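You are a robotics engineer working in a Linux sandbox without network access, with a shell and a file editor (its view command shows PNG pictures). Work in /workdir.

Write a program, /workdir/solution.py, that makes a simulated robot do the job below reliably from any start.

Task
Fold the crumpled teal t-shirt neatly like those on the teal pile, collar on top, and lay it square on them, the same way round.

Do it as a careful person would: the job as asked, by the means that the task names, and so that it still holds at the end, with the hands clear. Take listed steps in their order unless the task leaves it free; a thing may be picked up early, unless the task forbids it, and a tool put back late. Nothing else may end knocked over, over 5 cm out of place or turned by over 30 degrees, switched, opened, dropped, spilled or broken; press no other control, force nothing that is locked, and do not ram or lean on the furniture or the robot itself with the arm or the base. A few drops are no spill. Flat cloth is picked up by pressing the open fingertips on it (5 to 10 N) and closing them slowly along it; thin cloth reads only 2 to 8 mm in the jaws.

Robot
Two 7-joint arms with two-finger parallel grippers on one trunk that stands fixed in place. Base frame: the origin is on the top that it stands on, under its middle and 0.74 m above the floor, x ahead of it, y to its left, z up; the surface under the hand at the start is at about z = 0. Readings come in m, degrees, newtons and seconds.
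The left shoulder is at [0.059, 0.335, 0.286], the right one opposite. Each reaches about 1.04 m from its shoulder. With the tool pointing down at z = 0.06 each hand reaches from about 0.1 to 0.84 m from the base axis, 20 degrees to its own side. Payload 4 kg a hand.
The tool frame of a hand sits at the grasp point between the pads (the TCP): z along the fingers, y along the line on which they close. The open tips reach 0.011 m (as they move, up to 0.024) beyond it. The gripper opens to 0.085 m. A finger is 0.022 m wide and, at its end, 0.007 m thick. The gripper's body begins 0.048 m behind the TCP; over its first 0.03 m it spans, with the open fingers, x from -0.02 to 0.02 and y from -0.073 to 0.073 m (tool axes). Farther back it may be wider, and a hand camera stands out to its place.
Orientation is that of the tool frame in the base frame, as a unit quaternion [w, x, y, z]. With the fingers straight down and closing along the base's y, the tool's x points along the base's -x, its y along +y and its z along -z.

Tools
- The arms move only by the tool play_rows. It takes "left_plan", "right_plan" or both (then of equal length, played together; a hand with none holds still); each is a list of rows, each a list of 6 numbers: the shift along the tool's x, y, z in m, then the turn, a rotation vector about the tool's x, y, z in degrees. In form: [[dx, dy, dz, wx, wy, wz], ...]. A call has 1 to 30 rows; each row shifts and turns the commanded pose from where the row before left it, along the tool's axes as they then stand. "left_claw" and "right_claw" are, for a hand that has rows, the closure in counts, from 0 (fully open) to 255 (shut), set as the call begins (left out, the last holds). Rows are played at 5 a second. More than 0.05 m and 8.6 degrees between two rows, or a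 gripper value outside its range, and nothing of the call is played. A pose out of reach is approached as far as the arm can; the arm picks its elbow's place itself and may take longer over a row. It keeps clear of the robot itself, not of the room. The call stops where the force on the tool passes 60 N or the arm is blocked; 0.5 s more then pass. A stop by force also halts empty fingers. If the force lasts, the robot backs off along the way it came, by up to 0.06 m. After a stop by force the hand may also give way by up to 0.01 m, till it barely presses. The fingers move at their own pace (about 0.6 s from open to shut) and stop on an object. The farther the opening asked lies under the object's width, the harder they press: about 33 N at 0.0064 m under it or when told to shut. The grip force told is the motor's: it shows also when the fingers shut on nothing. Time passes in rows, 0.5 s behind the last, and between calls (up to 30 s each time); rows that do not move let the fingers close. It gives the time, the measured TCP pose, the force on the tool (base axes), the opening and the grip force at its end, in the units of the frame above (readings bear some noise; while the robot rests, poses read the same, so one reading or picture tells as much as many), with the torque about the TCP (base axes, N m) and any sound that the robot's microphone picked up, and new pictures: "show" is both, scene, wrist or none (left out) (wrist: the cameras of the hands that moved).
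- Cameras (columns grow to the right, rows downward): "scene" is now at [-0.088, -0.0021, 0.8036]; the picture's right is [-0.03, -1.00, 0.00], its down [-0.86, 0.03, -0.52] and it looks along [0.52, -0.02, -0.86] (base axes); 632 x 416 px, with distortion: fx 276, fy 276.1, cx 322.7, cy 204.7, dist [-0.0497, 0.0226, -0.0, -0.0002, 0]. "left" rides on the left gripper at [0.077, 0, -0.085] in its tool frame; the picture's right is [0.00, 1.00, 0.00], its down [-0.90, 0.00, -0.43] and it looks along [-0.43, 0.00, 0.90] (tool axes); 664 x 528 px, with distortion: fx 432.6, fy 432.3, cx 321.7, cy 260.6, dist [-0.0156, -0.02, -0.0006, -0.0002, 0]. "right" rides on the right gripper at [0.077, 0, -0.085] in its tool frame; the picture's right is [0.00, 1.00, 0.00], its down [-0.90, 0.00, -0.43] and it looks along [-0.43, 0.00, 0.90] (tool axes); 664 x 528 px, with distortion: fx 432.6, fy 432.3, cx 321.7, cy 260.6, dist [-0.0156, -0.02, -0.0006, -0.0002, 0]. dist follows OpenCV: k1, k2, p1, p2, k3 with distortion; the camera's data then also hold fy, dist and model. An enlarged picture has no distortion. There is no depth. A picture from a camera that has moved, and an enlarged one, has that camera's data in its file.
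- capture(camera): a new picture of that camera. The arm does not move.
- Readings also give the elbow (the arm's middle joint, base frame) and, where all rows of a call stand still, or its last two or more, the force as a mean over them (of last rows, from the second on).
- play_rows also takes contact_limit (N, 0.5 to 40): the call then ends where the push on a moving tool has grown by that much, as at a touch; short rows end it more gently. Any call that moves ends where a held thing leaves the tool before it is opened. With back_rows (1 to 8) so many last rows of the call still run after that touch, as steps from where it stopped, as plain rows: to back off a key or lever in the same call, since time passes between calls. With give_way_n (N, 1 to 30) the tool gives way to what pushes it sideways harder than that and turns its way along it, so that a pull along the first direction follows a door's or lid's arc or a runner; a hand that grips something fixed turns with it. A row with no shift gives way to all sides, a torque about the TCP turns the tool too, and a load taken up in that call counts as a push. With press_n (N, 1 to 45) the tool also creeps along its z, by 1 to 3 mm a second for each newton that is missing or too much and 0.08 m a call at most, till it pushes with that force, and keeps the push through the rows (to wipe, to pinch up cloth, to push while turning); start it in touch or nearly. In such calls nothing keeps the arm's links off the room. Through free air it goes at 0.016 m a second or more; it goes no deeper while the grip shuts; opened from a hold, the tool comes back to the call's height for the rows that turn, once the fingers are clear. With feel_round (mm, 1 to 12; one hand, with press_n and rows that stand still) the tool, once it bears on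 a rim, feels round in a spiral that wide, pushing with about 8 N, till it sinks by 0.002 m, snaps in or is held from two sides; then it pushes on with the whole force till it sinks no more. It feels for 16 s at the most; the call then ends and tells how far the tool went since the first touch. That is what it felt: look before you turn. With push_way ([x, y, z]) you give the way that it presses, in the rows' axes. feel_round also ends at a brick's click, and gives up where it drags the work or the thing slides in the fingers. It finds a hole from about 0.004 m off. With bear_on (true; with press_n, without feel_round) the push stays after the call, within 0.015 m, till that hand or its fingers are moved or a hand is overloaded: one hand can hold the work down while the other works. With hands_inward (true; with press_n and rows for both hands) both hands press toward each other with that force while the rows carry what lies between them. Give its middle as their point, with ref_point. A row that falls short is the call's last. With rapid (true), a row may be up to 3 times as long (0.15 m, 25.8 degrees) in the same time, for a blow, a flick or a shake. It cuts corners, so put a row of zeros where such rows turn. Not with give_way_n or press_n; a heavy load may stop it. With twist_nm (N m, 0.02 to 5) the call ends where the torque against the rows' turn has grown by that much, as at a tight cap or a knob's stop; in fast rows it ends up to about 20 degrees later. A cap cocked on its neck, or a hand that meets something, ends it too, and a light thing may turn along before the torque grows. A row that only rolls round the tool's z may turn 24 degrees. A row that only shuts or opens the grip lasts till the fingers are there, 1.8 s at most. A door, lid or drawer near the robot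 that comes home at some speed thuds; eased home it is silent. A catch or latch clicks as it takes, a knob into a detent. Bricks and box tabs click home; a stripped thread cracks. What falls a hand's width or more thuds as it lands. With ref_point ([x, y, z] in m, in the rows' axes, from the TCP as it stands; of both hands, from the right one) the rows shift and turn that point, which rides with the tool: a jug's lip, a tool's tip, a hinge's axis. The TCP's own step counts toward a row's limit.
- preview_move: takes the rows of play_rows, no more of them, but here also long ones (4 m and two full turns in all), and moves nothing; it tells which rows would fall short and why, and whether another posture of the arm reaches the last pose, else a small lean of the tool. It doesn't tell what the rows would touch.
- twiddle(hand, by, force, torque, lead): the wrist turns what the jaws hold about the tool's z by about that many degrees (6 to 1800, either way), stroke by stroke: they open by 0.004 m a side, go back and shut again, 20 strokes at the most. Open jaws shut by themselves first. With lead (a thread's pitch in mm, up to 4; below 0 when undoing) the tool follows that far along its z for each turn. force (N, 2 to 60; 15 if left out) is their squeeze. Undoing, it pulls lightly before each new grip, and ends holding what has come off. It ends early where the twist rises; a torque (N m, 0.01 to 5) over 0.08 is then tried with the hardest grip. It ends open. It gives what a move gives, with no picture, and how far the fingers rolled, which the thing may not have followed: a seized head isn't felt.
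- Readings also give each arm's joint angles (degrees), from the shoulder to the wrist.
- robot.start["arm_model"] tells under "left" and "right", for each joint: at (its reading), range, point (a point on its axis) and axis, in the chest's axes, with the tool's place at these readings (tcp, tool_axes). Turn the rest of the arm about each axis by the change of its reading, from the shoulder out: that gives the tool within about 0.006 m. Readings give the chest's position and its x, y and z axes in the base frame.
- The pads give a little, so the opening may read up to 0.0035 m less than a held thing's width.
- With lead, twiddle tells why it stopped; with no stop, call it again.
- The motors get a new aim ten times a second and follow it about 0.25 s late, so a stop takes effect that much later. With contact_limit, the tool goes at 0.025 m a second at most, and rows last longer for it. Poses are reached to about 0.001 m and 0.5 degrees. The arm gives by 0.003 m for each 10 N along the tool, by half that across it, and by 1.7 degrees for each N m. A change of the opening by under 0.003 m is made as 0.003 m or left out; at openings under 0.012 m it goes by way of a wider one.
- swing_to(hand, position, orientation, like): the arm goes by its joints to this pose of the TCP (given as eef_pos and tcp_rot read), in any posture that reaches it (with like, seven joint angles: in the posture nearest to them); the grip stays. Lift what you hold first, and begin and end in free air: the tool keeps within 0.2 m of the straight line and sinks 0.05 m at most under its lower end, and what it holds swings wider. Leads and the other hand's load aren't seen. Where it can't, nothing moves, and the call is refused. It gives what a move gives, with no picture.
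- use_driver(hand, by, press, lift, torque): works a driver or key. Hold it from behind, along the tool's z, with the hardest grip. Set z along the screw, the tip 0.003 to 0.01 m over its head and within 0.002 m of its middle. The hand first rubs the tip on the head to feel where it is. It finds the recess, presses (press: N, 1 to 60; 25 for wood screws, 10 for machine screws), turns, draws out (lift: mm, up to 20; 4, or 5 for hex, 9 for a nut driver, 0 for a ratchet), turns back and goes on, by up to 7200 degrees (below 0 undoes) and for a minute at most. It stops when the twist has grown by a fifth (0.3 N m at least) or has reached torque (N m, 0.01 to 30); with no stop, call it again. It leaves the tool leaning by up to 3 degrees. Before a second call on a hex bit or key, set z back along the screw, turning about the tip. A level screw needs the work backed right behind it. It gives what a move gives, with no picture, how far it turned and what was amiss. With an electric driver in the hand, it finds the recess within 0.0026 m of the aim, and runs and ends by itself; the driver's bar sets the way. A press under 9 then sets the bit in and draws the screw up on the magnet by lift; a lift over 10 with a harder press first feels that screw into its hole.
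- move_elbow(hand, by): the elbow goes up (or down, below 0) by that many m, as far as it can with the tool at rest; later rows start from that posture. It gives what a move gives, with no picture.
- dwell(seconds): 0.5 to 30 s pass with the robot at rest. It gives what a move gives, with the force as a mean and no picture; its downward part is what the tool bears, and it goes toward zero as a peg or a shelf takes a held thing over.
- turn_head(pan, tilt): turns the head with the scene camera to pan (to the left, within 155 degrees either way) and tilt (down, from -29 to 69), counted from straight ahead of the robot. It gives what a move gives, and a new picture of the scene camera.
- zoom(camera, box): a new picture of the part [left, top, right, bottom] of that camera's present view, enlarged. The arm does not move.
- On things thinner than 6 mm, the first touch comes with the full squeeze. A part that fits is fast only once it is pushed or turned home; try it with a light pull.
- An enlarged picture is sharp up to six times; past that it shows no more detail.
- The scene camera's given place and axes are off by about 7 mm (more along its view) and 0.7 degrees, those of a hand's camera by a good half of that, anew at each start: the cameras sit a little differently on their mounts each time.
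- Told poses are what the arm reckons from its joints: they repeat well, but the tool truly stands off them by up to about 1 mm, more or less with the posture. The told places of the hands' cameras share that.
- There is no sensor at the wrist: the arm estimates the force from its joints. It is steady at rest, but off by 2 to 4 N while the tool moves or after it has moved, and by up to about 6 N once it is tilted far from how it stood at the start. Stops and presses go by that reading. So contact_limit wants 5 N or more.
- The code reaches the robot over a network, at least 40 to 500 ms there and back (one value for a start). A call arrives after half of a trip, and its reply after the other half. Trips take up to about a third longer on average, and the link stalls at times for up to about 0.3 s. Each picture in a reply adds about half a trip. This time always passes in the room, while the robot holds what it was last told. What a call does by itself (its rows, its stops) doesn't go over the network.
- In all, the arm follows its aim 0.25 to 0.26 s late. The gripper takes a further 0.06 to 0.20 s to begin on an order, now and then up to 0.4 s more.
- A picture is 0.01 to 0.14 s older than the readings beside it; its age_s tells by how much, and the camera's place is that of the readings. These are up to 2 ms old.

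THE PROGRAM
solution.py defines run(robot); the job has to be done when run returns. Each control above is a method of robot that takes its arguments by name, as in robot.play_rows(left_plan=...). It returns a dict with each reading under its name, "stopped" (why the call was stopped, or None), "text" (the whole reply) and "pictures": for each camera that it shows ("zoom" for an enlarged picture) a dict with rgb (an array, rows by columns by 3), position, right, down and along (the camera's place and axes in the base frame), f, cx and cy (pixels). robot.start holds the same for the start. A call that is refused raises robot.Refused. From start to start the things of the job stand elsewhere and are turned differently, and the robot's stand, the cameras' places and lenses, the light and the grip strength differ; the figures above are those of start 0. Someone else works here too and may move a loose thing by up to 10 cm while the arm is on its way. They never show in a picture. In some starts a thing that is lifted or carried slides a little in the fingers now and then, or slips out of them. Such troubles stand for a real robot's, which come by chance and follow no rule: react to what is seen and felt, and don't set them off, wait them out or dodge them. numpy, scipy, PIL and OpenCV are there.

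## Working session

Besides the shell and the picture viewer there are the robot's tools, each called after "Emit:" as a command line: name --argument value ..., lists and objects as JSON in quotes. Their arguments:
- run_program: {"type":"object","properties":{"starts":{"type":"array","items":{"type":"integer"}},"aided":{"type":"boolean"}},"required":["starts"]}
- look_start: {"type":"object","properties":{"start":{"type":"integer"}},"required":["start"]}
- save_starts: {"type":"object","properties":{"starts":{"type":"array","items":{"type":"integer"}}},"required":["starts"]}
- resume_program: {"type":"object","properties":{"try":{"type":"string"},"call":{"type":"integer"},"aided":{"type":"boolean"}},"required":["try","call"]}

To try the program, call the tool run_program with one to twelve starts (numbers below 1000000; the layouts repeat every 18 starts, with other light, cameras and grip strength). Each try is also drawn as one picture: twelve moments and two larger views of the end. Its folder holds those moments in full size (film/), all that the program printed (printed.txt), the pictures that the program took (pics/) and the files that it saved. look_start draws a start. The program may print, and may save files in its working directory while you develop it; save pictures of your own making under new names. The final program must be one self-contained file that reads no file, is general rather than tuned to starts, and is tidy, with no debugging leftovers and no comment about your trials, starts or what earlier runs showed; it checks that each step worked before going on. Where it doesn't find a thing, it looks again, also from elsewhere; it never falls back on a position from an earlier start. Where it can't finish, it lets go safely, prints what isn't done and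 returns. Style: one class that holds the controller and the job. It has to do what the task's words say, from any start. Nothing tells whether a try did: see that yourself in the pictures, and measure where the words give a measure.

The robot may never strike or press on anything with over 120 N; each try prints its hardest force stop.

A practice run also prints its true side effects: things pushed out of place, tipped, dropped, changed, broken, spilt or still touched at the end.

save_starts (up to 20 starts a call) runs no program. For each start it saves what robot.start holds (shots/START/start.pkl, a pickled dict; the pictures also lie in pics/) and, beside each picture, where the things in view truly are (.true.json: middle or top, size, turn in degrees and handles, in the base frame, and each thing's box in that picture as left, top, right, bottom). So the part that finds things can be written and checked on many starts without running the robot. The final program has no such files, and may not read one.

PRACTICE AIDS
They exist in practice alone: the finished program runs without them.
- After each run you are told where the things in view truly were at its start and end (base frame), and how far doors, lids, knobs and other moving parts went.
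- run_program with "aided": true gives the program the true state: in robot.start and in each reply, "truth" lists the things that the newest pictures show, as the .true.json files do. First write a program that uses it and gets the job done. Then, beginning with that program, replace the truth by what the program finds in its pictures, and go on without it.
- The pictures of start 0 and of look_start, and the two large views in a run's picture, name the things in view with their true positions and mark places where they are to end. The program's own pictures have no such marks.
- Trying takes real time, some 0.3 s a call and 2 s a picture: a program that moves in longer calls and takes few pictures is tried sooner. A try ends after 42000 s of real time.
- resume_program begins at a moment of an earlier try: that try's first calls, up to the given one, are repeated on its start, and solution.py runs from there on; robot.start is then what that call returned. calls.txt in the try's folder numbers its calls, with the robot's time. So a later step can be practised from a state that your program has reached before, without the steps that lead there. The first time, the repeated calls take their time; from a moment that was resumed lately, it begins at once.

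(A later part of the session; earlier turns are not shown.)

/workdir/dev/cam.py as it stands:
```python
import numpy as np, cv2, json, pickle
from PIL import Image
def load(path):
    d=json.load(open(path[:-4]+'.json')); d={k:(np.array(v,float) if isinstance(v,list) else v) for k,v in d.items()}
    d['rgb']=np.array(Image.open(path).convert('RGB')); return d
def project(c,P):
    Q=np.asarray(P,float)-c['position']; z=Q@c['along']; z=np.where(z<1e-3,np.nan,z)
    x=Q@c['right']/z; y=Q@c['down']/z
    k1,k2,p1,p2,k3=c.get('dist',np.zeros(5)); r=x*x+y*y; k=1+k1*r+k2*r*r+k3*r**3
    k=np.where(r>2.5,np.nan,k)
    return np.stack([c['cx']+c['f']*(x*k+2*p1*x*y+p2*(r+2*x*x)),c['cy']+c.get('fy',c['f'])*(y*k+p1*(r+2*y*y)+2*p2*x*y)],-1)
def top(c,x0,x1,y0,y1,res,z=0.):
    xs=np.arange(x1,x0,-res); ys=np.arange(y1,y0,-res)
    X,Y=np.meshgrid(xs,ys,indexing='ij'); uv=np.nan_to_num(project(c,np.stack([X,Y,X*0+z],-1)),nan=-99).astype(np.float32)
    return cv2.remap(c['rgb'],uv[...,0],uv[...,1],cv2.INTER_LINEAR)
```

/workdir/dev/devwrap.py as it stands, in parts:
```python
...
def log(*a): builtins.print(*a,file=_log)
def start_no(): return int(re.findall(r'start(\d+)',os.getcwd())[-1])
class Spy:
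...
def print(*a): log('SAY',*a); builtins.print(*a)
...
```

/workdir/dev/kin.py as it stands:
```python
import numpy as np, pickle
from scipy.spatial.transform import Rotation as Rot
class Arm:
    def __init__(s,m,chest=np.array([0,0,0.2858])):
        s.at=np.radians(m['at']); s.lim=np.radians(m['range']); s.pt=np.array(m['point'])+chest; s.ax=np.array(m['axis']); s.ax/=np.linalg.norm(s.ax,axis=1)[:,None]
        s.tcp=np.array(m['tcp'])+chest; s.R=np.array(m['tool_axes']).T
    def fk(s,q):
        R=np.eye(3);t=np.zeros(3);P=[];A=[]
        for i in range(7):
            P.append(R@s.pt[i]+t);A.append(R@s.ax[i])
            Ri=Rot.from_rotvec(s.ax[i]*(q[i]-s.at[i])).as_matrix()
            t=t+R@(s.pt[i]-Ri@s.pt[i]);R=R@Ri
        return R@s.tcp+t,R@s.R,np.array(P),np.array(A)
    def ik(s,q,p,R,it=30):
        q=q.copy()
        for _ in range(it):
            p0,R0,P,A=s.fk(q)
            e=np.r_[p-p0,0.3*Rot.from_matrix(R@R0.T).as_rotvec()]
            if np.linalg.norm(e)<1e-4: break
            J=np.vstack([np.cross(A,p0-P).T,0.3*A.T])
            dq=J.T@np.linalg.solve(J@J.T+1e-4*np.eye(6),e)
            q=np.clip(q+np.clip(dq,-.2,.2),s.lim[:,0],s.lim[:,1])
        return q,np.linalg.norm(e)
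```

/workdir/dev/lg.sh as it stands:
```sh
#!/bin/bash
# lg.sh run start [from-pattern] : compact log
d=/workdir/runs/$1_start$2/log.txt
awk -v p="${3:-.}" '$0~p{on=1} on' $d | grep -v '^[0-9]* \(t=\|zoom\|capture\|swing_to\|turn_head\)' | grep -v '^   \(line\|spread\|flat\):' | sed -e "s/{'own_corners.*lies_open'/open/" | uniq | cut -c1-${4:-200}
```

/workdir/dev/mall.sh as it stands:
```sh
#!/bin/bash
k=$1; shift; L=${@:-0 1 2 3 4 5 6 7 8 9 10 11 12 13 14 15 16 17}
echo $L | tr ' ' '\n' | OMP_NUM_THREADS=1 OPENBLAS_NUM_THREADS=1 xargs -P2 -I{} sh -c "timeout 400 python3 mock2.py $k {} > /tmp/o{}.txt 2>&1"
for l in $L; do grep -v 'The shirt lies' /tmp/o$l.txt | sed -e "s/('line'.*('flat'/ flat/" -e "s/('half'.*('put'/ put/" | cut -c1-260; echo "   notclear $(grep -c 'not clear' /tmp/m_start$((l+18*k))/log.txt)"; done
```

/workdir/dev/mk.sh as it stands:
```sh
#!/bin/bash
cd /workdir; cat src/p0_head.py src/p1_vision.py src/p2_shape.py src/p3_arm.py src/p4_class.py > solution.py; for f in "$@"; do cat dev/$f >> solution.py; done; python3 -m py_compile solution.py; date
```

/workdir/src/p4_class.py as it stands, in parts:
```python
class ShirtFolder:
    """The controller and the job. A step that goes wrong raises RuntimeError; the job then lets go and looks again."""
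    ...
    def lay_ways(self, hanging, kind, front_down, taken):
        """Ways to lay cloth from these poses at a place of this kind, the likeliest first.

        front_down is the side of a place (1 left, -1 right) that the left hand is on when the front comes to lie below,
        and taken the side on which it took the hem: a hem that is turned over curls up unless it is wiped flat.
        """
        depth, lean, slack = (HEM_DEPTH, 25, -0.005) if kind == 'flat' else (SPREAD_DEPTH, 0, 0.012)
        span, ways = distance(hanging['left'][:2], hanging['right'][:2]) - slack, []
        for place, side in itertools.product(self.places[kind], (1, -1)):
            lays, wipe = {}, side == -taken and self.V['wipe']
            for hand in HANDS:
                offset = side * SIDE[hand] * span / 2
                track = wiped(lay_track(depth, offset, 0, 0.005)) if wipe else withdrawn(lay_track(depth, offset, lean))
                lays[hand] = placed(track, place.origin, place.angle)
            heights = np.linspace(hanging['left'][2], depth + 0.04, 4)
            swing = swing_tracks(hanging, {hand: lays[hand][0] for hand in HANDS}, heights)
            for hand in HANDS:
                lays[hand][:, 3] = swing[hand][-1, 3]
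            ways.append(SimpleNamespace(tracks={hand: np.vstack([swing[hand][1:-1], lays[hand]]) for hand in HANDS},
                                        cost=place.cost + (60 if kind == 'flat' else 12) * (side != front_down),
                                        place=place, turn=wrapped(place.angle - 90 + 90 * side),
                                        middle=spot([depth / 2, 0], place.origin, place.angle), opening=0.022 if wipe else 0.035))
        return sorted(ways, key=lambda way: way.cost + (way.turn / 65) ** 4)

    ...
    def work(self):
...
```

```bash
cd /workdir/dev; cat > e10.py <<'E'
def run(robot):
    R=Spy(robot); R.max_t=440; R.max_wall=7200; s=ShirtFolder(R); k=start_no()//18
    s.V=dict(s.V)
    if k%3: s.V.update(hem=(0.028,0.008),side=(0.028,0.007),up=(0.032,0.008))
    if k%3==2: s.V['wipe']=False
    def once(top): log('   END False',R.truth); s.story.append('REJECT'); raise SystemExit
    s.take_off_pile=once
    log(s.V)
    try: s.work()
    finally: builtins.print(' '.join(getattr(s,'story',[])),R.t)
E
./mk.sh devwrap.py e10.py; time ./mall.sh 0 0 15 4 7 13 2; for l in 0 15 4 7 13 2; do grep 'flat:' /tmp/m_start$l/log.txt; done
```

```text
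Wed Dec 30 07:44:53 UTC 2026
== layout 0
survey 1
Traceback (most recent call last):
  File "/workdir/dev/mock2.py", line 125, in <module>
    ns['run'](m); print('  end',m.state,f't={m.t:.0f} calls={m.calls} cpu={time.time()-t:.0f} wall={m.minwall:.3f} gap={m.mingap:.3f} swings={m.swings}',*m.events,sep=' ')
    ~~~~~~~~~^^^
  File "/workdir/solution.py", line 1690, in run
    try: s.work()
         ~~~~~~^^
  File "/workdir/solution.py", line 1586, in work
    if self.advance():
       ~~~~~~~~~~~~^^
  File "/workdir/solution.py", line 1563, in advance
    self.survey()
    ~~~~~~~~~~~^^
  File "/workdir/solution.py", line 1639, in g
    r=f(self,*a,**k)
  File "/workdir/solution.py", line 1086, in survey
    views = self.calibrate()
  File "/workdir/solution.py", line 1070, in calibrate
    if not self.go(goals, FULL_OPENING):
           ~~~~~~~^^^^^^^^^^^^^^^^^^^^^
  File "/workdir/solution.py", line 870, in go
    self.move(leg, opening=opening)
    ~~~~~~~~~^^^^^^^^^^^^^^^^^^^^^^
  File "/workdir/solution.py", line 805, in move
    self.reply = self.robot.play_rows(**rows, **options)
                 ~~~~~~~~~~~~~~~~~~~~^^^^^^^^^^^^^^^^^^^
  File "/workdir/solution.py", line 1618, in call
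    r=getattr(s.r,name)(**k); s.n+=1; s.t=r.get('t',s.t)
  File "/workdir/dev/mock2.py", line 78, in play_rows
    r=Mock.play_rows(s,**k); Q=s.poses()
  File "/workdir/dev/mock.py", line 46, in play_rows
    J=s.arm[h].fk(s.q[h])[2]; B[h],mg=s.ns['arm_balls'](Q[h],s.P[h][1],J[3],s.ns['SHOULDER'][h],ONES); tests+=[(h+' trunk',mg[0]),(h+' table',mg[1])]
                                      ~~~~~~~~~~~~~~~~~^^^^^^^^^^^^^^^^^^^^^^^^^^^^^^^^^^^^^^^^^^^^^^
  File "/workdir/solution.py", line 495, in arm_balls
    (centres[..., 3:, 2] - radii[3:]).min(-1), (sample(space.walls, centres[..., :2]) - radii).min(-1) - 0.01,
                                                       ^^^^^^^^^^^
AttributeError: 'numpy.ndarray' object has no attribute 'walls'
   notclear 0
== layout 15
survey 1
Traceback (most recent call last):
  File "/workdir/dev/mock2.py", line 125, in <module>
    ns['run'](m); print('  end',m.state,f't={m.t:.0f} calls={m.calls} cpu={time.time()-t:.0f} wall={m.minwall:.3f} gap={m.mingap:.3f} swings={m.swings}',*m.events,sep=' ')
    ~~~~~~~~~^^^
  File "/workdir/solution.py", line 1690, in run
    try: s.work()
         ~~~~~~^^
  File "/workdir/solution.py", line 1586, in work
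    if self.advance():
       ~~~~~~~~~~~~^^
  File "/workdir/solution.py", line 1563, in advance
    self.survey()
    ~~~~~~~~~~~^^
  File "/workdir/solution.py", line 1639, in g
    r=f(self,*a,**k)
  File "/workdir/solution.py", line 1086, in survey
    views = self.calibrate()
  File "/workdir/solution.py", line 1070, in calibrate
    if not self.go(goals, FULL_OPENING):
           ~~~~~~~^^^^^^^^^^^^^^^^^^^^^
  File "/workdir/solution.py", line 870, in go
    self.move(leg, opening=opening)
    ~~~~~~~~~^^^^^^^^^^^^^^^^^^^^^^
  File "/workdir/solution.py", line 805, in move
    self.reply = self.robot.play_rows(**rows, **options)
                 ~~~~~~~~~~~~~~~~~~~~^^^^^^^^^^^^^^^^^^^
  File "/workdir/solution.py", line 1618, in call
    r=getattr(s.r,name)(**k); s.n+=1; s.t=r.get('t',s.t)
  File "/workdir/dev/mock2.py", line 78, in play_rows
    r=Mock.play_rows(s,**k); Q=s.poses()
  File "/workdir/dev/mock.py", line 46, in play_rows
    J=s.arm[h].fk(s.q[h])[2]; B[h],mg=s.ns['arm_balls'](Q[h],s.P[h][1],J[3],s.ns['SHOULDER'][h],ONES); tests+=[(h+' trunk',mg[0]),(h+' table',mg[1])]
                                      ~~~~~~~~~~~~~~~~~^^^^^^^^^^^^^^^^^^^^^^^^^^^^^^^^^^^^^^^^^^^^^^
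  File "/workdir/solution.py", line 495, in arm_balls
    (centres[..., 3:, 2] - radii[3:]).min(-1), (sample(space.walls, centres[..., :2]) - radii).min(-1) - 0.01,
                                                       ^^^^^^^^^^^
AttributeError: 'numpy.ndarray' object has no attribute 'walls'
   notclear 0
== layout 4
survey 1
Traceback (most recent call last):
  File "/workdir/dev/mock2.py", line 125, in <module>
    ns['run'](m); print('  end',m.state,f't={m.t:.0f} calls={m.calls} cpu={time.time()-t:.0f} wall={m.minwall:.3f} gap={m.mingap:.3f} swings={m.swings}',*m.events,sep=' ')
    ~~~~~~~~~^^^
  File "/workdir/solution.py", line 1690, in run
    try: s.work()
         ~~~~~~^^
  File "/workdir/solution.py", line 1586, in work
    if self.advance():
       ~~~~~~~~~~~~^^
  File "/workdir/solution.py", line 1563, in advance
    self.survey()
    ~~~~~~~~~~~^^
  File "/workdir/solution.py", line 1639, in g
    r=f(self,*a,**k)
  File "/workdir/solution.py", line 1086, in survey
    views = self.calibrate()
  File "/workdir/solution.py", line 1070, in calibrate
    if not self.go(goals, FULL_OPENING):
           ~~~~~~~^^^^^^^^^^^^^^^^^^^^^
  File "/workdir/solution.py", line 870, in go
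    self.move(leg, opening=opening)
    ~~~~~~~~~^^^^^^^^^^^^^^^^^^^^^^
  File "/workdir/solution.py", line 805, in move
    self.reply = self.robot.play_rows(**rows, **options)
                 ~~~~~~~~~~~~~~~~~~~~^^^^^^^^^^^^^^^^^^^
  File "/workdir/solution.py", line 1618, in call
    r=getattr(s.r,name)(**k); s.n+=1; s.t=r.get('t',s.t)
  File "/workdir/dev/mock2.py", line 78, in play_rows
    r=Mock.play_rows(s,**k); Q=s.poses()
  File "/workdir/dev/mock.py", line 46, in play_rows
    J=s.arm[h].fk(s.q[h])[2]; B[h],mg=s.ns['arm_balls'](Q[h],s.P[h][1],J[3],s.ns['SHOULDER'][h],ONES); tests+=[(h+' trunk',mg[0]),(h+' table',mg[1])]
                                      ~~~~~~~~~~~~~~~~~^^^^^^^^^^^^^^^^^^^^^^^^^^^^^^^^^^^^^^^^^^^^^^
  File "/workdir/solution.py", line 495, in arm_balls
    (centres[..., 3:, 2] - radii[3:]).min(-1), (sample(space.walls, centres[..., :2]) - radii).min(-1) - 0.01,
                                                       ^^^^^^^^^^^
AttributeError: 'numpy.ndarray' object has no attribute 'walls'
   notclear 0
== layout 7
survey 1
Traceback (most recent call last):
  File "/workdir/dev/mock2.py", line 125, in <module>
    ns['run'](m); print('  end',m.state,f't={m.t:.0f} calls={m.calls} cpu={time.time()-t:.0f} wall={m.minwall:.3f} gap={m.mingap:.3f} swings={m.swings}',*m.events,sep=' ')
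    ~~~~~~~~~^^^
  File "/workdir/solution.py", line 1690, in run
    try: s.work()
         ~~~~~~^^
  File "/workdir/solution.py", line 1586, in work
    if self.advance():
       ~~~~~~~~~~~~^^
  File "/workdir/solution.py", line 1563, in advance
    self.survey()
    ~~~~~~~~~~~^^
  File "/workdir/solution.py", line 1639, in g
    r=f(self,*a,**k)
  File "/workdir/solution.py", line 1086, in survey
    views = self.calibrate()
  File "/workdir/solution.py", line 1070, in calibrate
    if not self.go(goals, FULL_OPENING):
           ~~~~~~~^^^^^^^^^^^^^^^^^^^^^
  File "/workdir/solution.py", line 870, in go
    self.move(leg, opening=opening)
    ~~~~~~~~~^^^^^^^^^^^^^^^^^^^^^^
  File "/workdir/solution.py", line 805, in move
    self.reply = self.robot.play_rows(**rows, **options)
                 ~~~~~~~~~~~~~~~~~~~~^^^^^^^^^^^^^^^^^^^
  File "/workdir/solution.py", line 1618, in call
    r=getattr(s.r,name)(**k); s.n+=1; s.t=r.get('t',s.t)
  File "/workdir/dev/mock2.py", line 78, in play_rows
    r=Mock.play_rows(s,**k); Q=s.poses()
  File "/workdir/dev/mock.py", line 46, in play_rows
    J=s.arm[h].fk(s.q[h])[2]; B[h],mg=s.ns['arm_balls'](Q[h],s.P[h][1],J[3],s.ns['SHOULDER'][h],ONES); tests+=[(h+' trunk',mg[0]),(h+' table',mg[1])]
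                                      ~~~~~~~~~~~~~~~~~^^^^^^^^^^^^^^^^^^^^^^^^^^^^^^^^^^^^^^^^^^^^^^
  File "/workdir/solution.py", line 495, in arm_balls
    (centres[..., 3:, 2] - radii[3:]).min(-1), (sample(space.walls, centres[..., :2]) - radii).min(-1) - 0.01,
                                                       ^^^^^^^^^^^
AttributeError: 'numpy.ndarray' object has no attribute 'walls'
   notclear 0
== layout 13
survey 1
Traceback (most recent call last):
  File "/workdir/dev/mock2.py", line 125, in <module>
    ns['run'](m); print('  end',m.state,f't={m.t:.0f} calls={m.calls} cpu={time.time()-t:.0f} wall={m.minwall:.3f} gap={m.mingap:.3f} swings={m.swings}',*m.events,sep=' ')
    ~~~~~~~~~^^^
  File "/workdir/solution.py", line 1690, in run
    try: s.work()
         ~~~~~~^^
  File "/workdir/solution.py", line 1586, in work
    if self.advance():
       ~~~~~~~~~~~~^^
  File "/workdir/solution.py", line 1563, in advance
    self.survey()
    ~~~~~~~~~~~^^
  File "/workdir/solution.py", line 1639, in g
    r=f(self,*a,**k)
  File "/workdir/solution.py", line 1086, in survey
    views = self.calibrate()
  File "/workdir/solution.py", line 1070, in calibrate
    if not self.go(goals, FULL_OPENING):
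           ~~~~~~~^^^^^^^^^^^^^^^^^^^^^
  File "/workdir/solution.py", line 870, in go
    self.move(leg, opening=opening)
    ~~~~~~~~~^^^^^^^^^^^^^^^^^^^^^^
  File "/workdir/solution.py", line 805, in move
    self.reply = self.robot.play_rows(**rows, **options)
                 ~~~~~~~~~~~~~~~~~~~~^^^^^^^^^^^^^^^^^^^
  File "/workdir/solution.py", line 1618, in call
    r=getattr(s.r,name)(**k); s.n+=1; s.t=r.get('t',s.t)
  File "/workdir/dev/mock2.py", line 78, in play_rows
    r=Mock.play_rows(s,**k); Q=s.poses()
  File "/workdir/dev/mock.py", line 46, in play_rows
    J=s.arm[h].fk(s.q[h])[2]; B[h],mg=s.ns['arm_balls'](Q[h],s.P[h][1],J[3],s.ns['SHOULDER'][h],ONES); tests+=[(h+' trunk',mg[0]),(h+' table',mg[1])]
                                      ~~~~~~~~~~~~~~~~~^^^^^^^^^^^^^^^^^^^^^^^^^^^^^^^^^^^^^^^^^^^^^^
  File "/workdir/solution.py", line 495, in arm_balls
    (centres[..., 3:, 2] - radii[3:]).min(-1), (sample(space.walls, centres[..., :2]) - radii).min(-1) - 0.01,
                                                       ^^^^^^^^^^^
AttributeError: 'numpy.ndarray' object has no attribute 'walls'
   notclear 0
== layout 2
survey 1
Traceback (most recent call last):
  File "/workdir/dev/mock2.py", line 125, in <module>
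    ns['run'](m); print('  end',m.state,f't={m.t:.0f} calls={m.calls} cpu={time.time()-t:.0f} wall={m.minwall:.3f} gap={m.mingap:.3f} swings={m.swings}',*m.events,sep=' ')
    ~~~~~~~~~^^^
  File "/workdir/solution.py", line 1690, in run
    try: s.work()
         ~~~~~~^^
  File "/workdir/solution.py", line 1586, in work
    if self.advance():
       ~~~~~~~~~~~~^^
  File "/workdir/solution.py", line 1563, in advance
    self.survey()
    ~~~~~~~~~~~^^
  File "/workdir/solution.py", line 1639, in g
    r=f(self,*a,**k)
  File "/workdir/solution.py", line 1086, in survey
    views = self.calibrate()
  File "/workdir/solution.py", line 1070, in calibrate
    if not self.go(goals, FULL_OPENING):
           ~~~~~~~^^^^^^^^^^^^^^^^^^^^^
  File "/workdir/solution.py", line 870, in go
    self.move(leg, opening=opening)
    ~~~~~~~~~^^^^^^^^^^^^^^^^^^^^^^
  File "/workdir/solution.py", line 805, in move
    self.reply = self.robot.play_rows(**rows, **options)
                 ~~~~~~~~~~~~~~~~~~~~^^^^^^^^^^^^^^^^^^^
  File "/workdir/solution.py", line 1618, in call
    r=getattr(s.r,name)(**k); s.n+=1; s.t=r.get('t',s.t)
  File "/workdir/dev/mock2.py", line 78, in play_rows
    r=Mock.play_rows(s,**k); Q=s.poses()
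  File "/workdir/dev/mock.py", line 46, in play_rows
    J=s.arm[h].fk(s.q[h])[2]; B[h],mg=s.ns['arm_balls'](Q[h],s.P[h][1],J[3],s.ns['SHOULDER'][h],ONES); tests+=[(h+' trunk',mg[0]),(h+' table',mg[1])]
                                      ~~~~~~~~~~~~~~~~~^^^^^^^^^^^^^^^^^^^^^^^^^^^^^^^^^^^^^^^^^^^^^^
  File "/workdir/solution.py", line 495, in arm_balls
    (centres[..., 3:, 2] - radii[3:]).min(-1), (sample(space.walls, centres[..., :2]) - radii).min(-1) - 0.01,
                                                       ^^^^^^^^^^^
AttributeError: 'numpy.ndarray' object has no attribute 'walls'
   notclear 0
real	0m2.877s
user	0m4.304s
sys	0m0.769s
```

```bash
cd /workdir/dev; grep -n "ONES" mock.py | head -3; sed -i 's/^ONES *=\(.*\)$/import types; _O=\1; ONES=types.SimpleNamespace(walls=_O,pile=_O,top=0)/' mock.py; grep -n "ONES *=" mock.py; sed -i 's/| cut -c1-260;/| tail -6 | cut -c1-260;/' mall.sh;  time ./mall.sh 0 0 15 4 7 13 2; for l in 0 15 4 7 13 2; do grep 'flat:' /tmp/m_start$l/log.txt; done
```

```text
5:ONES=np.ones((800,1280))
46:                J=s.arm[h].fk(s.q[h])[2]; B[h],mg=s.ns['arm_balls'](Q[h],s.P[h][1],J[3],s.ns['SHOULDER'][h],ONES); tests+=[(h+' trunk',mg[0]),(h+' table',mg[1])]
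5:import types; _O=np.ones((800,1280)); ONES=types.SimpleNamespace(walls=_O,pile=_O,top=0)
== layout 0
survey out tip cuff hem side side hem pile pile 215.9
  end done t=216 calls=83 cpu=57 wall=0.126 gap=0.019 swings=8  flat, [0.23, 0.19], -60)  put, [0.007, -0.0], 0, 'cloth', 0.063, ([30, -8, -5], [91, -15, 0]), ([30, 11, 6], [91, -8, 26]))
   notclear 1
== layout 15
survey out tip cuff hem side side hem pile pile 230.3
  end done t=230 calls=89 cpu=44 wall=0.130 gap=0.007 swings=12  flat, [0.21, -0.1], -60)  put, [0.007, 0.0], 0, 'cloth', 0.092, ([32, -10, -6], [91, -15, 0]), ([-148, -10, -6], [-89, -15, 0]))
   notclear 3
== layout 4
   WARN call 26 {'right trunk': (-0.004, [0.25, 0.24, 0.04, -16.15, -9.24, 2.6], [0.11, -0.15, 0.04, 112.05, 4.28, -10.64])}
survey out tip cuff hem side side hem pile pile 230.1
  end done t=230 calls=85 cpu=65 wall=0.029 gap=0.012 swings=8  flat, [0.41, -0.12], 105)  put, [-0.006, 0.0], 0, 'cloth', 0.132, ([19, -19, -7], [88, -27, -43]), ([19, 4, 1], [91, -24, -6]))
   notclear 2
== layout 7
survey out tip cuff hem side side hem pile pile 228.3
  end done t=228 calls=86 cpu=56 wall=0.167 gap=0.005 swings=9  flat, [0.36, 0.11], -105)  put, [0.007, -0.0], 0, 'cloth', 0.013, ([-16, -12, 3], [91, -15, 0]), ([-16, 10, -3], [91, -13, 20]))
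   notclear 2
== layout 13
survey out tip cuff hem side side hem pile pile 220.0
  end done t=220 calls=84 cpu=49 wall=0.054 gap=0.023 swings=8  flat, [0.21, 0.24], -60)  put, [0.005, -0.005], 0, 'cloth', 0.236, ([29, -6, -3], [46, -13, 4]), ([29, 14, 8], [46, -3, 26]))
   notclear 1
== layout 2
survey out tip cuff hem side side hem pile pile 220.3
  end done t=220 calls=84 cpu=42 wall=0.147 gap=0.018 swings=7  flat, [0.26, 0.15], -90)  put, [0.007, 0.001], 0, 'cloth', 0.023, ([2, -3, 0], [91, -15, 0]), ([2, 19, 1], [91, -14, 37]))
   notclear 10
   flat: [0.32 0.16]-90:6.0 [0.4  0.11]-105:6.2 [0.25 0.19]-75:6.6 [ 0.4  -0.12]105:6.7 [ 0.25 -0.19]75:6.7 [ 0.32 -0.17]90:7.3 [0.22 0.19]-60:8.3 [ 0.21 -0.21]60:8.7 [ 0.16 -0.04]-15:9.4 [0.16 0.  ]0:9.7 [ 0.18 -0.05]-30:10.0 [ 0.16 -0.01]15:13.4 [ 0.54 -0.01]-180:82.2 [0.52 0.08]-165:85.3 [ 0.52 -0.09]165:85.5 [ 0.44 -0.29]120:86.6
   flat: [ 0.15 -0.09]-15:27.4 [ 0.21 -0.1 ]-60:47.4 [ 0.28 -0.07]-75:48.5 [ 0.4  -0.39]105:89.7 [ 0.35 -0.4 ]90:92.6 [ 0.52 -0.11]-165:94.6 [ 0.3  -0.41]75:97.0 [ 0.54 -0.24]-180:98.0 [ 0.45 -0.36]120:98.4 [ 0.12 -0.07]-30:99.5 [ 0.19 -0.15]0:100.0 [ 0.18 -0.11]-45:100.5 [ 0.46 -0.09]-120:102.0 [ 0.5  -0.15]-150:102.6 [ 0.52 -0.31]165:102.7 [ 0.36 -0.04]-90:103.1
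   flat: [ 0.41 -0.12]105:7.9 [0.54 0.  ]-180:8.3 [ 0.34 -0.16]90:8.5 [ 0.26 -0.19]75:10.2 [0.52 0.08]-165:11.6 [ 0.52 -0.09]165:11.9 [0.44 0.28]-120:13.2 [ 0.44 -0.29]120:13.8 [0.34 0.16]-90:80.7 [0.26 0.19]-75:80.8 [0.41 0.13]-105:81.0 [ 0.22 -0.21]60:82.4 [0.22 0.2 ]-60:82.4 [ 0.18 -0.04]-15:84.7 [0.18 0.03]15:84.7 [0.16 0.  ]0:84.7
   flat: [0.29 0.15]-90:11.1 [0.22 0.18]-75:11.4 [0.36 0.11]-105:11.5 [ 0.22 -0.19]75:11.5 [ 0.3  -0.17]90:12.0 [ 0.2  -0.21]60:15.5 [ 0.14 -0.06]-30:19.8 [0.41 0.04]-120:21.1 [0.2  0.16]-60:22.8 [0.5 0. ]-180:87.6 [ 0.36 -0.15]105:89.6 [ 0.41 -0.31]120:92.3 [ 0.49 -0.09]165:94.1 [0.49 0.08]-165:94.1 [ 0.45 -0.25]135:95.8 [ 0.14 -0.04]-15:95.9
   flat: [0.21 0.24]-60:16.1 [0.2  0.23]-45:18.2 [0.21 0.21]-75:21.8 [ 0.28 -0.14]90:91.6 [ 0.22 -0.16]75:91.7 [0.44 0.23]-135:93.9 [0.51 0.05]150:94.0 [0.16 0.03]30:95.6 [0.46 0.15]-150:95.7 [ 0.31 -0.11]105:97.1 [ 0.25 -0.07]60:97.2 [0.45 0.05]135:99.2 [0.49 0.09]-165:100.1 [ 0.2  -0.02]45:101.4 [0.29 0.46]-90:102.4 [0.56 0.08]165:102.7
   flat: [ 0.26 -0.16]90:19.6 [0.21 0.19]-75:20.2 [ 0.21 -0.19]75:20.6 [0.26 0.15]-90:21.3 [0.32 0.11]-105:25.2 [0.16 0.2 ]-60:28.2 [ 0.16 -0.21]60:28.4 [ 0.32 -0.11]105:94.9 [0.46 0.  ]-180:101.9 [ 0.39 -0.32]120:104.0 [0.38 0.04]-120:104.4 [0.41 0.26]-135:106.5 [ 0.41 -0.26]135:106.5 [0.45 0.09]-165:107.1 [ 0.45 -0.09]165:107.2 [0.43 0.13]-150:109.8
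real	2m40.378s
user	5m11.194s
sys	0m3.683s
```

```bash
cd /workdir/dev; sed -i "s/(60 if kind == 'flat' else 12)/(100 if kind == 'flat' else 12)/" ../src/p4_class.py; ./mk.sh devwrap.py e10.py; time ./mall.sh 1 1 3 4 5 6 7 12 13 15 17 | cut -c1-200
```

```text
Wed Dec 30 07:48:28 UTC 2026
== layout 1
survey out tip cuff hem side side hem pile pile 215.7
  end done t=216 calls=86 cpu=43 wall=0.142 gap=0.020 swings=9  flat, [0.22, -0.21], 60)  put, [0.005, 0.0], 0, 'cloth', 0.063, ([-32, 8, -5], [-89, -15, -9]), ([-32, -10, 6], [-89, -14, 14]))
   notclear 0
== layout 3
survey out tip cuff hem side side hem pile pile 235.5
  end done t=235 calls=88 cpu=42 wall=0.092 gap=0.009 swings=11  flat, [0.36, 0.08], -105)  put, [0.005, -0.0], 0, 'cloth', 0.012, ([-15, -4, 1], [91, -17, -9]), ([-15, 16, -4], [91, -11, 11]))
   notclear 7
Starting this step again: the shirt is nowhere in sight
Starting this step again: the shirt is nowhere in sight
Starting this step again: the shirt is nowhere in sight
Starting this step again: the shirt is nowhere in sight
GUARD 301 407.1
survey out tip cuff hem hem go go go go go go go go go go go go go 407.1
   notclear 46
== layout 5
survey out tip cuff hem side side hem pile pile 231.9
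  end done t=232 calls=87 cpu=45 wall=0.140 gap=0.016 swings=10  flat, [0.41, 0.03], -105)  put, [0.005, -0.0], 0, 'cloth', 0.061, ([-17, -11, 3], [91, -15, -6]), ([-17, 10, -3], [91, -15, 15]))
   notclear 2
== layout 6
survey out tip cuff hem side side hem pile pile 219.8
  end done t=220 calls=86 cpu=54 wall=0.129 gap=0.009 swings=10  flat, [0.29, -0.16], 90)  put, [0.006, 0.0], 0, 'cloth', 0.029, ([0, 4, 0], [-89, -15, 0]), ([0, -19, 0], [-89, -6, 37]))
   notclear 2
== layout 7
Starting this step again: the hands cannot reach the cloth there
Starting this step again: the hands cannot reach the cloth there
survey out tip cuff go cuff go out tip cuff hem side side hem pile pile 257.9
  end done t=258 calls=100 cpu=61 wall=0.160 gap=0.015 swings=9  flat, [0.2, -0.21], 60)  put, [0.005, 0.0], 0, 'cloth', 0.015, ([-32, 10, -6], [-89, -14, -4]), ([-32, -9, 5], [-89, -15, 20]))
   notclear 12
== layout 12
survey out tip cuff hem side side hem pile pile 219.2
  end done t=219 calls=84 cpu=52 wall=0.168 gap=0.017 swings=8  flat, [0.29, 0.15], -90)  put, [0.005, 0.0], 0, 'cloth', 0.015, ([2, -9, 0], [91, -15, 0]), ([2, 13, 0], [91, -13, 26]))
   notclear 0
== layout 13
   WARN call 32 {'left wall': (-0.006, [0.22, 0.35, 0.12, -92.42, -9.12, -2.62], [0.61, 0.13, 0.12, 55.43, 5.88, 3.24])}
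   far swing left [0.222 0.353 0.144]
   far swing right [0.604 0.127 0.144]
survey out tip cuff hem side side hem pile pile 224.7
  end done t=225 calls=87 cpu=53 wall=0.004 gap=0.023 swings=12  flat, [0.2, 0.23], -45)  put, [0.003, -0.003], 0, 'cloth', 0.254, ([47, -5, -5], [46, -13, 4]), ([47, 11, 12], [46, -3, 26]))
   notclear 17
Starting this step again: the hands cannot reach the cloth there
Starting this step again: the hands cannot reach the cloth there
Starting this step again: the hands cannot reach the cloth there
Starting this step again: the hands cannot reach the cloth there
GUARD 259 441.9
survey out tip cuff hem side side hem go hem go hem go out tip cuff hem hem go hem go out tip cuff hem hem go hem go out tip cuff hem 441.9
   notclear 17
== layout 17
   far swing left [ 0.077 -0.462  0.185]
   far swing right [ 0.058 -0.616  0.189]
survey out tip cuff hem side side hem pile pile 216.6
  end done t=217 calls=83 cpu=61 wall=0.032 gap=0.020 swings=7  flat, [0.34, 0.16], -90)  put, [-0.005, -0.0], 0, 'cloth', 0.127, ([0, 20, 0], [-89, -30, -25]), ([0, 0, 0], [-89, 15, 0]))
   notclear 10
real	5m5.069s
user	9m28.143s
sys	0m7.707s
```

```bash
cd /workdir/dev; sed -i 's#^d=.*#d=/workdir/runs/$1_start$2/log.txt; [ $1 = m ] \&\& d=/tmp/m_start$2/log.txt#' lg.sh; ./lg.sh m 22 . 190 | head -75; echo; ./lg.sh m 33 . 190 | head -60; echo;  ./lg.sh m 25 . 190 | head -32
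```

```text
{'hem': (0.028, 0.008), 'side': (0.028, 0.007), 'up': (0.032, 0.008), 'carry': (0.045, 0.008, 20), 'uncurl': False, 'wipe': True}
== survey
   pile {'centre': [0.167, -0.643], 'length': 0.227, 'width': 0.189, 'angle': 0.956, 'top': 0.043, 'mark': [0.113, -0.644], 'origin': [0.053, -0.645], 'printed': 0.001} []
   hub [0.325 0.002] 
   LOOK 23 at=[0.223, -0.237] area=0.030 print=0.0000 {}
== draw_out
== take_far_tip
   LOOK 29 at=[0.328, 0.025] area=0.067 print=0.0000 {}
   front_faces_robot True
   LOOK 43 at=[0.249, 0.007] area=0.080 print=0.0000 {}
== spread_by_cuff
   not clear 0.0 r.joint=-0.000@19/38[  0.12  -0.14   0.04 -27.65  -5.99  -3.88]
   not clear 0.0 r.joint=-0.000@33/52[  0.12  -0.14   0.04 -27.65  -5.99  -3.88]
   not clear 0.0 r.joint=-0.003@27/40[  0.14  -0.14   0.03 152.77  14.89  -9.16]
   not clear 0.0 r.joint=-0.003@32/45[  0.14  -0.14   0.03 152.77  14.89  -9.16]
   front_faces_robot False
   LOOK 57 at=[0.398, 0.006] area=0.104 print=0.0000 {}
== spread_by_hem
   not clear 0.0 r.joint=-0.013@45/74[  0.24  -0.27   0.45   4.   -14.27  32.08]
   not clear 0.0 r.joint=-0.013@45/76[  0.24  -0.27   0.45   4.   -14.27  32.08]
   not clear 0.0 r.joint=-0.019@35/36[  0.24  -0.13   0.07 244.86   2.55   5.43]
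   not clear 0.0 r.joint=-0.019@49/50[  0.24  -0.13   0.07 244.86   2.55   5.43]
   not clear 0.0 r.joint=-0.019@35/50[  0.24  -0.13   0.07 244.86   2.55   5.43]
   not clear 0.0 r.joint=-0.019@35/36[  0.24  -0.13   0.07 244.86   2.55   5.43]
   not clear 0.0 r.joint=-0.019@49/50[  0.24  -0.13   0.07 244.86   2.55   5.43]
   not clear 0.0 r.joint=-0.019@35/50[  0.24  -0.13   0.07 244.86   2.55   5.43]
   not clear -0.008 r.joint=-0.013@45/74[  0.24  -0.27   0.45   4.   -14.27  32.08]
   not clear -0.008 r.joint=-0.013@45/76[  0.24  -0.27   0.45   4.   -14.27  32.08]
   not clear -0.008 r.joint=-0.019@35/36[  0.24  -0.13   0.07 244.86   2.55   5.43]
   not clear -0.008 r.joint=-0.019@49/50[  0.24  -0.13   0.07 244.86   2.55   5.43]
   not clear -0.008 r.joint=-0.019@35/50[  0.24  -0.13   0.07 244.86   2.55   5.43]
   not clear -0.008 r.joint=-0.019@35/36[  0.24  -0.13   0.07 244.86   2.55   5.43]
   not clear -0.008 r.joint=-0.019@49/50[  0.24  -0.13   0.07 244.86   2.55   5.43]
   not clear -0.008 r.joint=-0.019@35/50[  0.24  -0.13   0.07 244.86   2.55   5.43]
   front_faces_robot True
   not clear 0.0 r.joint=-0.011@18/46[  0.24  -0.27   0.45   6.   -15.07  28.58]
   not clear -0.008 r.joint=-0.011@18/46[  0.24  -0.27   0.45   6.   -15.07  28.58]
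   LOOK 71 at=[0.324, 0.023] area=0.138 print=0.0000 {}
   FRAME o=[0.22  0.208] a=-60.6 L=0.428 W=0.310 neck=0.000 res=0.8 left=[155. 155. 155. 198. 174.] right=[155. 155. 155. 199. 176.] out=[45, 45] drop=[12. 12.]
   folding cost 80.0
   fold_on False
== spread_by_hem
   not clear 0.0 r.joint=-0.011@56/85[  0.24  -0.27   0.45   4.   -14.27  32.08]
   not clear 0.0 r.joint=-0.011@63/94[  0.24  -0.27   0.45   4.   -14.27  32.08]
   not clear 0.0 l.space=-0.006@49/90[   0.32    0.14    0.35 -214.      0.      0.  ] l.joint=-0.002@31/90[   0.1     0.13    0.   -153.73   15.24    7.52] gap=-0.015@66/90[   0.2    -0.25 
   not clear 0.0 l.space=-0.006@49/88[   0.32    0.14    0.35 -214.      0.      0.  ] l.joint=-0.002@31/88[   0.1     0.13    0.   -153.73   15.24    7.52]
   not clear 0.0 r.joint=-0.021@52/85[  0.27  -0.21   0.46 196.25  -1.44  -2.81]
   not clear 0.0 l.space=-0.030@86/88[   0.28    0.18    0.08 -192.5    -3.9    -6.23] l.joint=-0.002@31/88[   0.1     0.13    0.   -153.73   15.24    7.52]
   not clear 0.0 l.space=-0.080@84/89[  0.2    0.18   0.05   0.   -21.   -16.  ] l.joint=-0.026@26/89[ 0.1   0.13  0.   50.27  3.82 12.42] gap=-0.011@68/89[ 0.2  -0.13  0.34  0.    0.    0. 
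   not clear 0.0 l.space=-0.033@85/88[   0.28    0.18    0.05 -190.     -3.87   -9.38] l.joint=-0.002@31/88[   0.1     0.13    0.   -153.73   15.24    7.52]
   not clear 0.0 r.joint=-0.021@52/88[  0.27  -0.21   0.46 196.25  -1.44  -2.81]
   not clear 0.0 l.space=-0.078@92/97[  0.2    0.18   0.05   0.   -21.   -16.  ] l.joint=-0.026@32/97[ 0.1   0.13  0.   50.27  3.82 12.42]
   not clear 0.0 l.space=-0.061@82/85[  0.28   0.18   0.05 -13.    -7.37 -14.7 ] l.joint=-0.026@26/85[ 0.1   0.13  0.   50.27  3.82 12.42]
   not clear 0.0 l.space=-0.057@90/92[  0.28   0.18   0.08 -12.5   -3.75 -12.47] l.joint=-0.026@32/92[ 0.1   0.13  0.   50.27  3.82 12.42]
   not clear 0.0 l.space=-0.028@68/93[   0.44    0.33    0.45 -156.     11.37    3.97] l.joint=-0.146@68/93[   0.44    0.33    0.45 -156.     11.37    3.97]
   not clear 0.0 l.space=-0.004@70/96[   0.48    0.27    0.45 -162.      6.94   -1.95] l.joint=-0.116@64/96[   0.46    0.25    0.46 -150.      7.79    4.5 ] r.joint=-0.000@88/96[  0.2   -0.1
   not clear 0.0 l.space=-0.026@71/81[  0.43   0.14   0.13 -90.   -15.    -0.  ] l.joint=-0.032@50/81[  0.25   0.14   0.46 -91.     0.05   3.  ] r.joint=-0.002@57/81[  0.1   -0.14   0.45 -90
   not clear 0.0 l.space=-0.026@78/88[  0.43   0.14   0.13 -90.   -15.    -0.  ] l.joint=-0.032@57/88[  0.25   0.14   0.46 -91.     0.05   3.  ] r.joint=-0.007@64/88[  0.1   -0.14   0.45  90
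   not clear 0.0 l.space=-0.092@80/86[  0.47   0.22   0.03 -75.   -18.67  -5.  ] l.joint=-0.026@26/86[ 0.1   0.13  0.   50.27  3.82 12.42] r.joint=-0.003@61/86[  0.14  -0.16   0.45 -63.   -1
   not clear 0.0 l.space=-0.092@86/92[  0.47   0.22   0.03 -75.   -18.67  -5.  ] l.joint=-0.026@32/92[ 0.1   0.13  0.   50.27  3.82 12.42] r.joint=-0.002@68/92[  0.14  -0.16   0.45 111.   -1
   not clear 0.0 l.joint=-0.095@66/91[   0.34    0.16    0.45 -153.      5.35    2.72]
   not clear -0.008 r.joint=-0.011@56/85[  0.24  -0.27   0.45   4.   -14.27  32.08]
   not clear -0.008 r.joint=-0.011@63/94[  0.24  -0.27   0.45   4.   -14.27  32.08]
   not clear -0.008 l.space=-0.006@49/90[   0.32    0.14    0.35 -214.      0.      0.  ] l.joint=-0.002@31/90[   0.1     0.13    0.   -153.73   15.24    7.52] gap=-0.015@66/90[   0.2    -0.
   not clear 0.0 l.joint=-0.056@19/25[   0.23    0.17    0.46 -219.18   12.64   15.5 ]
   not clear -0.008 l.joint=-0.056@19/25[   0.23    0.17    0.46 -219.18   12.64   15.5 ]
SAY Starting this step again: the hands cannot lift the cloth from there
== let_go
SAY Starting this step again: the shirt is nowhere in sight
== let_go
SAY Starting this step again: the shirt is nowhere in sight
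== let_go
SAY Starting this step again: the shirt is nowhere in sight
== let_go
SAY Starting this step again: the shirt is nowhere in sight

{'hem': (0.028, 0.008), 'side': (0.028, 0.007), 'up': (0.032, 0.008), 'carry': (0.045, 0.008, 20), 'uncurl': False, 'wipe': True}
== survey
   pile {'centre': [0.333, 0.143], 'length': 0.226, 'width': 0.188, 'angle': 181.089, 'top': 0.044, 'mark': [0.387, 0.144], 'origin': [0.446, 0.145], 'printed': 0.001} []
   hub [ 0.35 -0.21] 
   LOOK 23 at=[0.304, -0.275] area=0.030 print=0.0000 {}
== draw_out
== take_far_tip
   LOOK 30 at=[0.332, -0.09] area=0.065 print=0.0000 {}
   front_faces_robot True
   LOOK 44 at=[0.278, -0.344] area=0.080 print=0.0000 {}
== spread_by_cuff
   front_faces_robot True
   LOOK 58 at=[0.33, -0.3] area=0.103 print=0.0000 {}
== spread_by_hem
   front_faces_robot True
   not clear 0.0 l.pile=-0.011@27/34[ 0.21  0.05  0.03 69.    0.    0.  ]
   LOOK 71 at=[0.303, -0.269] area=0.138 print=0.0000 {}
   FRAME o=[ 0.199 -0.084] a=-60.6 L=0.428 W=0.310 neck=0.000 res=0.8 left=[155. 155. 155. 200. 173.] right=[155. 155. 155. 198. 173.] out=[46, 45] drop=[11. 12.]
   folding cost 27.725775993809563
== fold_side 1.0 0.09
   LOOK 82 at=[0.268, -0.287] area=0.106 print=0.0000 {}
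   FRAME o=[ 0.169 -0.101] a=-60.5 L=0.428 W=0.243 neck=0.034 res=0.8 left=[122. 122. 122. 122. 122.] right=[122. 122. 122. 165. 141.] out=[0, 44] drop=[11. 12.]
== fold_side -1.0 0.059
   LOOK 94 at=[0.302, -0.267] area=0.076 print=0.0000 {}
   FRAME o=[ 0.197 -0.084] a=-60.5 L=0.429 W=0.177 neck=0.002 res=0.7 left=[89. 89. 89. 89. 89.] right=[89. 89. 89. 89. 89.] out=[0, 0] drop=[11. 11.]
== fold_hem
   not clear 0.0 r.joint=-0.007@40/55[ 0.21 -0.24  0.13 24.98  2.73 -0.92] gap=-0.011@30/55[  0.26  -0.07   0.03  38.48 -13.85  -8.64][ 0.15 -0.13  0.03 17.62 -2.68 -4.95]
   not clear -0.008 r.joint=-0.007@40/55[ 0.21 -0.24  0.13 24.98  2.73 -0.92] gap=-0.011@30/55[  0.26  -0.07   0.03  38.48 -13.85  -8.64][ 0.15 -0.13  0.03 17.62 -2.68 -4.95]
SAY Starting this step again: the hands cannot reach the cloth there
== let_go
   LOOK 99 at=[0.301, -0.267] area=0.075 print=0.0000 {}
   FRAME o=[ 0.197 -0.084] a=-60.5 L=0.429 W=0.178 neck=0.002 res=0.7 left=[89. 89. 89. 89. 89.] right=[89. 89. 89. 89. 89.] out=[0, 0] drop=[12. 11.]
== fold_hem
   not clear 0.0 r.joint=-0.007@40/55[ 0.21 -0.24  0.13 24.97  2.73 -0.92] gap=-0.011@30/55[  0.26  -0.07   0.03  38.47 -13.85  -8.64][ 0.15 -0.13  0.03 17.62 -2.68 -4.95]
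   not clear -0.008 r.joint=-0.007@40/55[ 0.21 -0.24  0.13 24.97  2.73 -0.92] gap=-0.011@30/55[  0.26  -0.07   0.03  38.47 -13.85  -8.64][ 0.15 -0.13  0.03 17.62 -2.68 -4.95]
SAY Starting this step again: the hands cannot reach the cloth there
== let_go
   LOOK 104 at=[0.301, -0.267] area=0.075 print=0.0000 {}
   FRAME o=[ 0.197 -0.084] a=-60.5 L=0.429 W=0.178 neck=0.002 res=0.7 left=[89. 89. 89. 89. 89.] right=[89. 89. 89. 89. 89.] out=[0, 0] drop=[12. 11.]
== fold_hem
   not clear 0.0 r.joint=-0.007@40/55[ 0.21 -0.24  0.13 24.97  2.73 -0.92] gap=-0.011@30/55[  0.26  -0.07   0.03  38.47 -13.85  -8.64][ 0.15 -0.13  0.03 17.62 -2.68 -4.95]
   not clear -0.008 r.joint=-0.007@40/55[ 0.21 -0.24  0.13 24.97  2.73 -0.92] gap=-0.011@30/55[  0.26  -0.07   0.03  38.47 -13.85  -8.64][ 0.15 -0.13  0.03 17.62 -2.68 -4.95]
SAY Starting this step again: the hands cannot reach the cloth there
== let_go
   LOOK 109 at=[0.301, -0.267] area=0.075 print=0.0000 {}
== draw_out
== take_far_tip
   LOOK 115 at=[0.34, -0.2] area=0.067 print=0.0000 {}
   front_faces_robot True
   LOOK 128 at=[0.273, -0.299] area=0.080 print=0.0000 {}
== spread_by_cuff
   front_faces_robot True
   LOOK 142 at=[0.33, -0.308] area=0.104 print=0.0000 {}
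== spread_by_hem
   not clear 0.0 r.space=-0.017@48/72[ 0.14 -0.02  0.43 15.    1.06  1.84] r.joint=-0.007@47/72[ 0.14 -0.01  0.45 15.    2.12  3.67]
   front_faces_robot False
   not clear 0.0 r.space=-0.015@17/41[ 0.14 -0.02  0.43 12.    1.16  1.78] r.joint=-0.003@16/41[ 0.14 -0.01  0.45 12.    2.31  3.56]
   LOOK 157 at=[0.345, -0.197] area=0.138 print=0.0000 {}
   FRAME o=[ 0.356 -0.408] a=92.9 L=0.428 W=0.311 neck=0.000 res=0.7 left=[155. 155. 156. 199. 175.] right=[156. 156. 155. 198. 174.] out=[44, 43] drop=[11. 12.]
   folding cost 80.0

{'hem': (0.028, 0.008), 'side': (0.028, 0.007), 'up': (0.032, 0.008), 'carry': (0.045, 0.008, 20), 'uncurl': False, 'wipe': True}
== survey
   pile {'centre': [0.283, 0.393], 'length': 0.227, 'width': 0.188, 'angle': 181.046, 'top': 0.044, 'mark': [0.337, 0.394], 'origin': [0.396, 0.395], 'printed': 0.001} []
   hub [0.325 0.002] 
   LOOK 21 at=[0.244, 0.003] area=0.030 print=0.0000 {}
== draw_out
== take_far_tip
   LOOK 28 at=[0.306, -0.039] area=0.067 print=0.0000 {}
   front_faces_robot True
   LOOK 43 at=[0.24, -0.056] area=0.080 print=0.0000 {}
== spread_by_cuff
   not clear 0.0 l.trunk=-0.001@25/43[   0.1     0.16    0.04 -121.36    8.99   11.85] l.joint=-0.009@30/43[   0.11    0.16    0.03 -146.08   13.39   10.75] l.miss=-0.005@35/43[   0.17    0.
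   not clear 0.0 l.trunk=-0.001@39/57[   0.1     0.16    0.04 -121.36    8.99   11.85] l.joint=-0.009@44/57[   0.11    0.16    0.03 -146.08   13.39   10.75]
   not clear -0.008 l.trunk=-0.001@25/43[   0.1     0.16    0.04 -121.36    8.99   11.85] l.joint=-0.009@30/43[   0.11    0.16    0.03 -146.08   13.39   10.75] l.miss=-0.005@35/43[   0.17   
   not clear -0.008 l.trunk=-0.001@39/57[   0.1     0.16    0.04 -121.36    8.99   11.85] l.joint=-0.009@44/57[   0.11    0.16    0.03 -146.08   13.39   10.75]
SAY Starting this step again: the hands cannot reach the cloth there
== let_go
   LOOK 45 at=[0.24, -0.056] area=0.080 print=0.0000 {}
== spread_by_cuff
   not clear 0.0 l.trunk=-0.002@25/43[   0.1     0.16    0.04 -121.97    9.11   11.75] l.joint=-0.009@30/43[   0.11    0.16    0.03 -146.68   13.51   10.6 ] l.miss=-0.002@35/43[   0.17    0.
   not clear 0.0 l.trunk=-0.002@39/57[   0.1     0.16    0.04 -121.97    9.11   11.75] l.joint=-0.009@44/57[   0.11    0.16    0.03 -146.68   13.51   10.6 ]
   not clear 0.0 l.joint=-0.029@18/32[ 0.1   0.16  0.   34.6  10.84 15.98]
   not clear 0.0 l.joint=-0.027@38/52[ 0.1   0.16  0.   34.6  10.84 15.98]
   not clear -0.008 l.trunk=-0.002@25/43[   0.1     0.16    0.04 -121.97    9.11   11.75] l.joint=-0.009@30/43[   0.11    0.16    0.03 -146.68   13.51   10.6 ] l.miss=-0.002@35/43[   0.17   
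   not clear -0.008 l.trunk=-0.002@39/57[   0.1     0.16    0.04 -121.97    9.11   11.75] l.joint=-0.009@44/57[   0.11    0.16    0.03 -146.68   13.51   10.6 ]
   not clear -0.008 l.joint=-0.029@18/32[ 0.1   0.16  0.   34.6  10.84 15.98]
   not clear -0.008 l.joint=-0.027@38/52[ 0.1   0.16  0.   34.6  10.84 15.98]
SAY Starting this step again: the hands cannot reach the cloth there
== let_go
   LOOK 47 at=[0.24, -0.056] area=0.080 print=0.0000 {}
== draw_out
== take_far_tip
```

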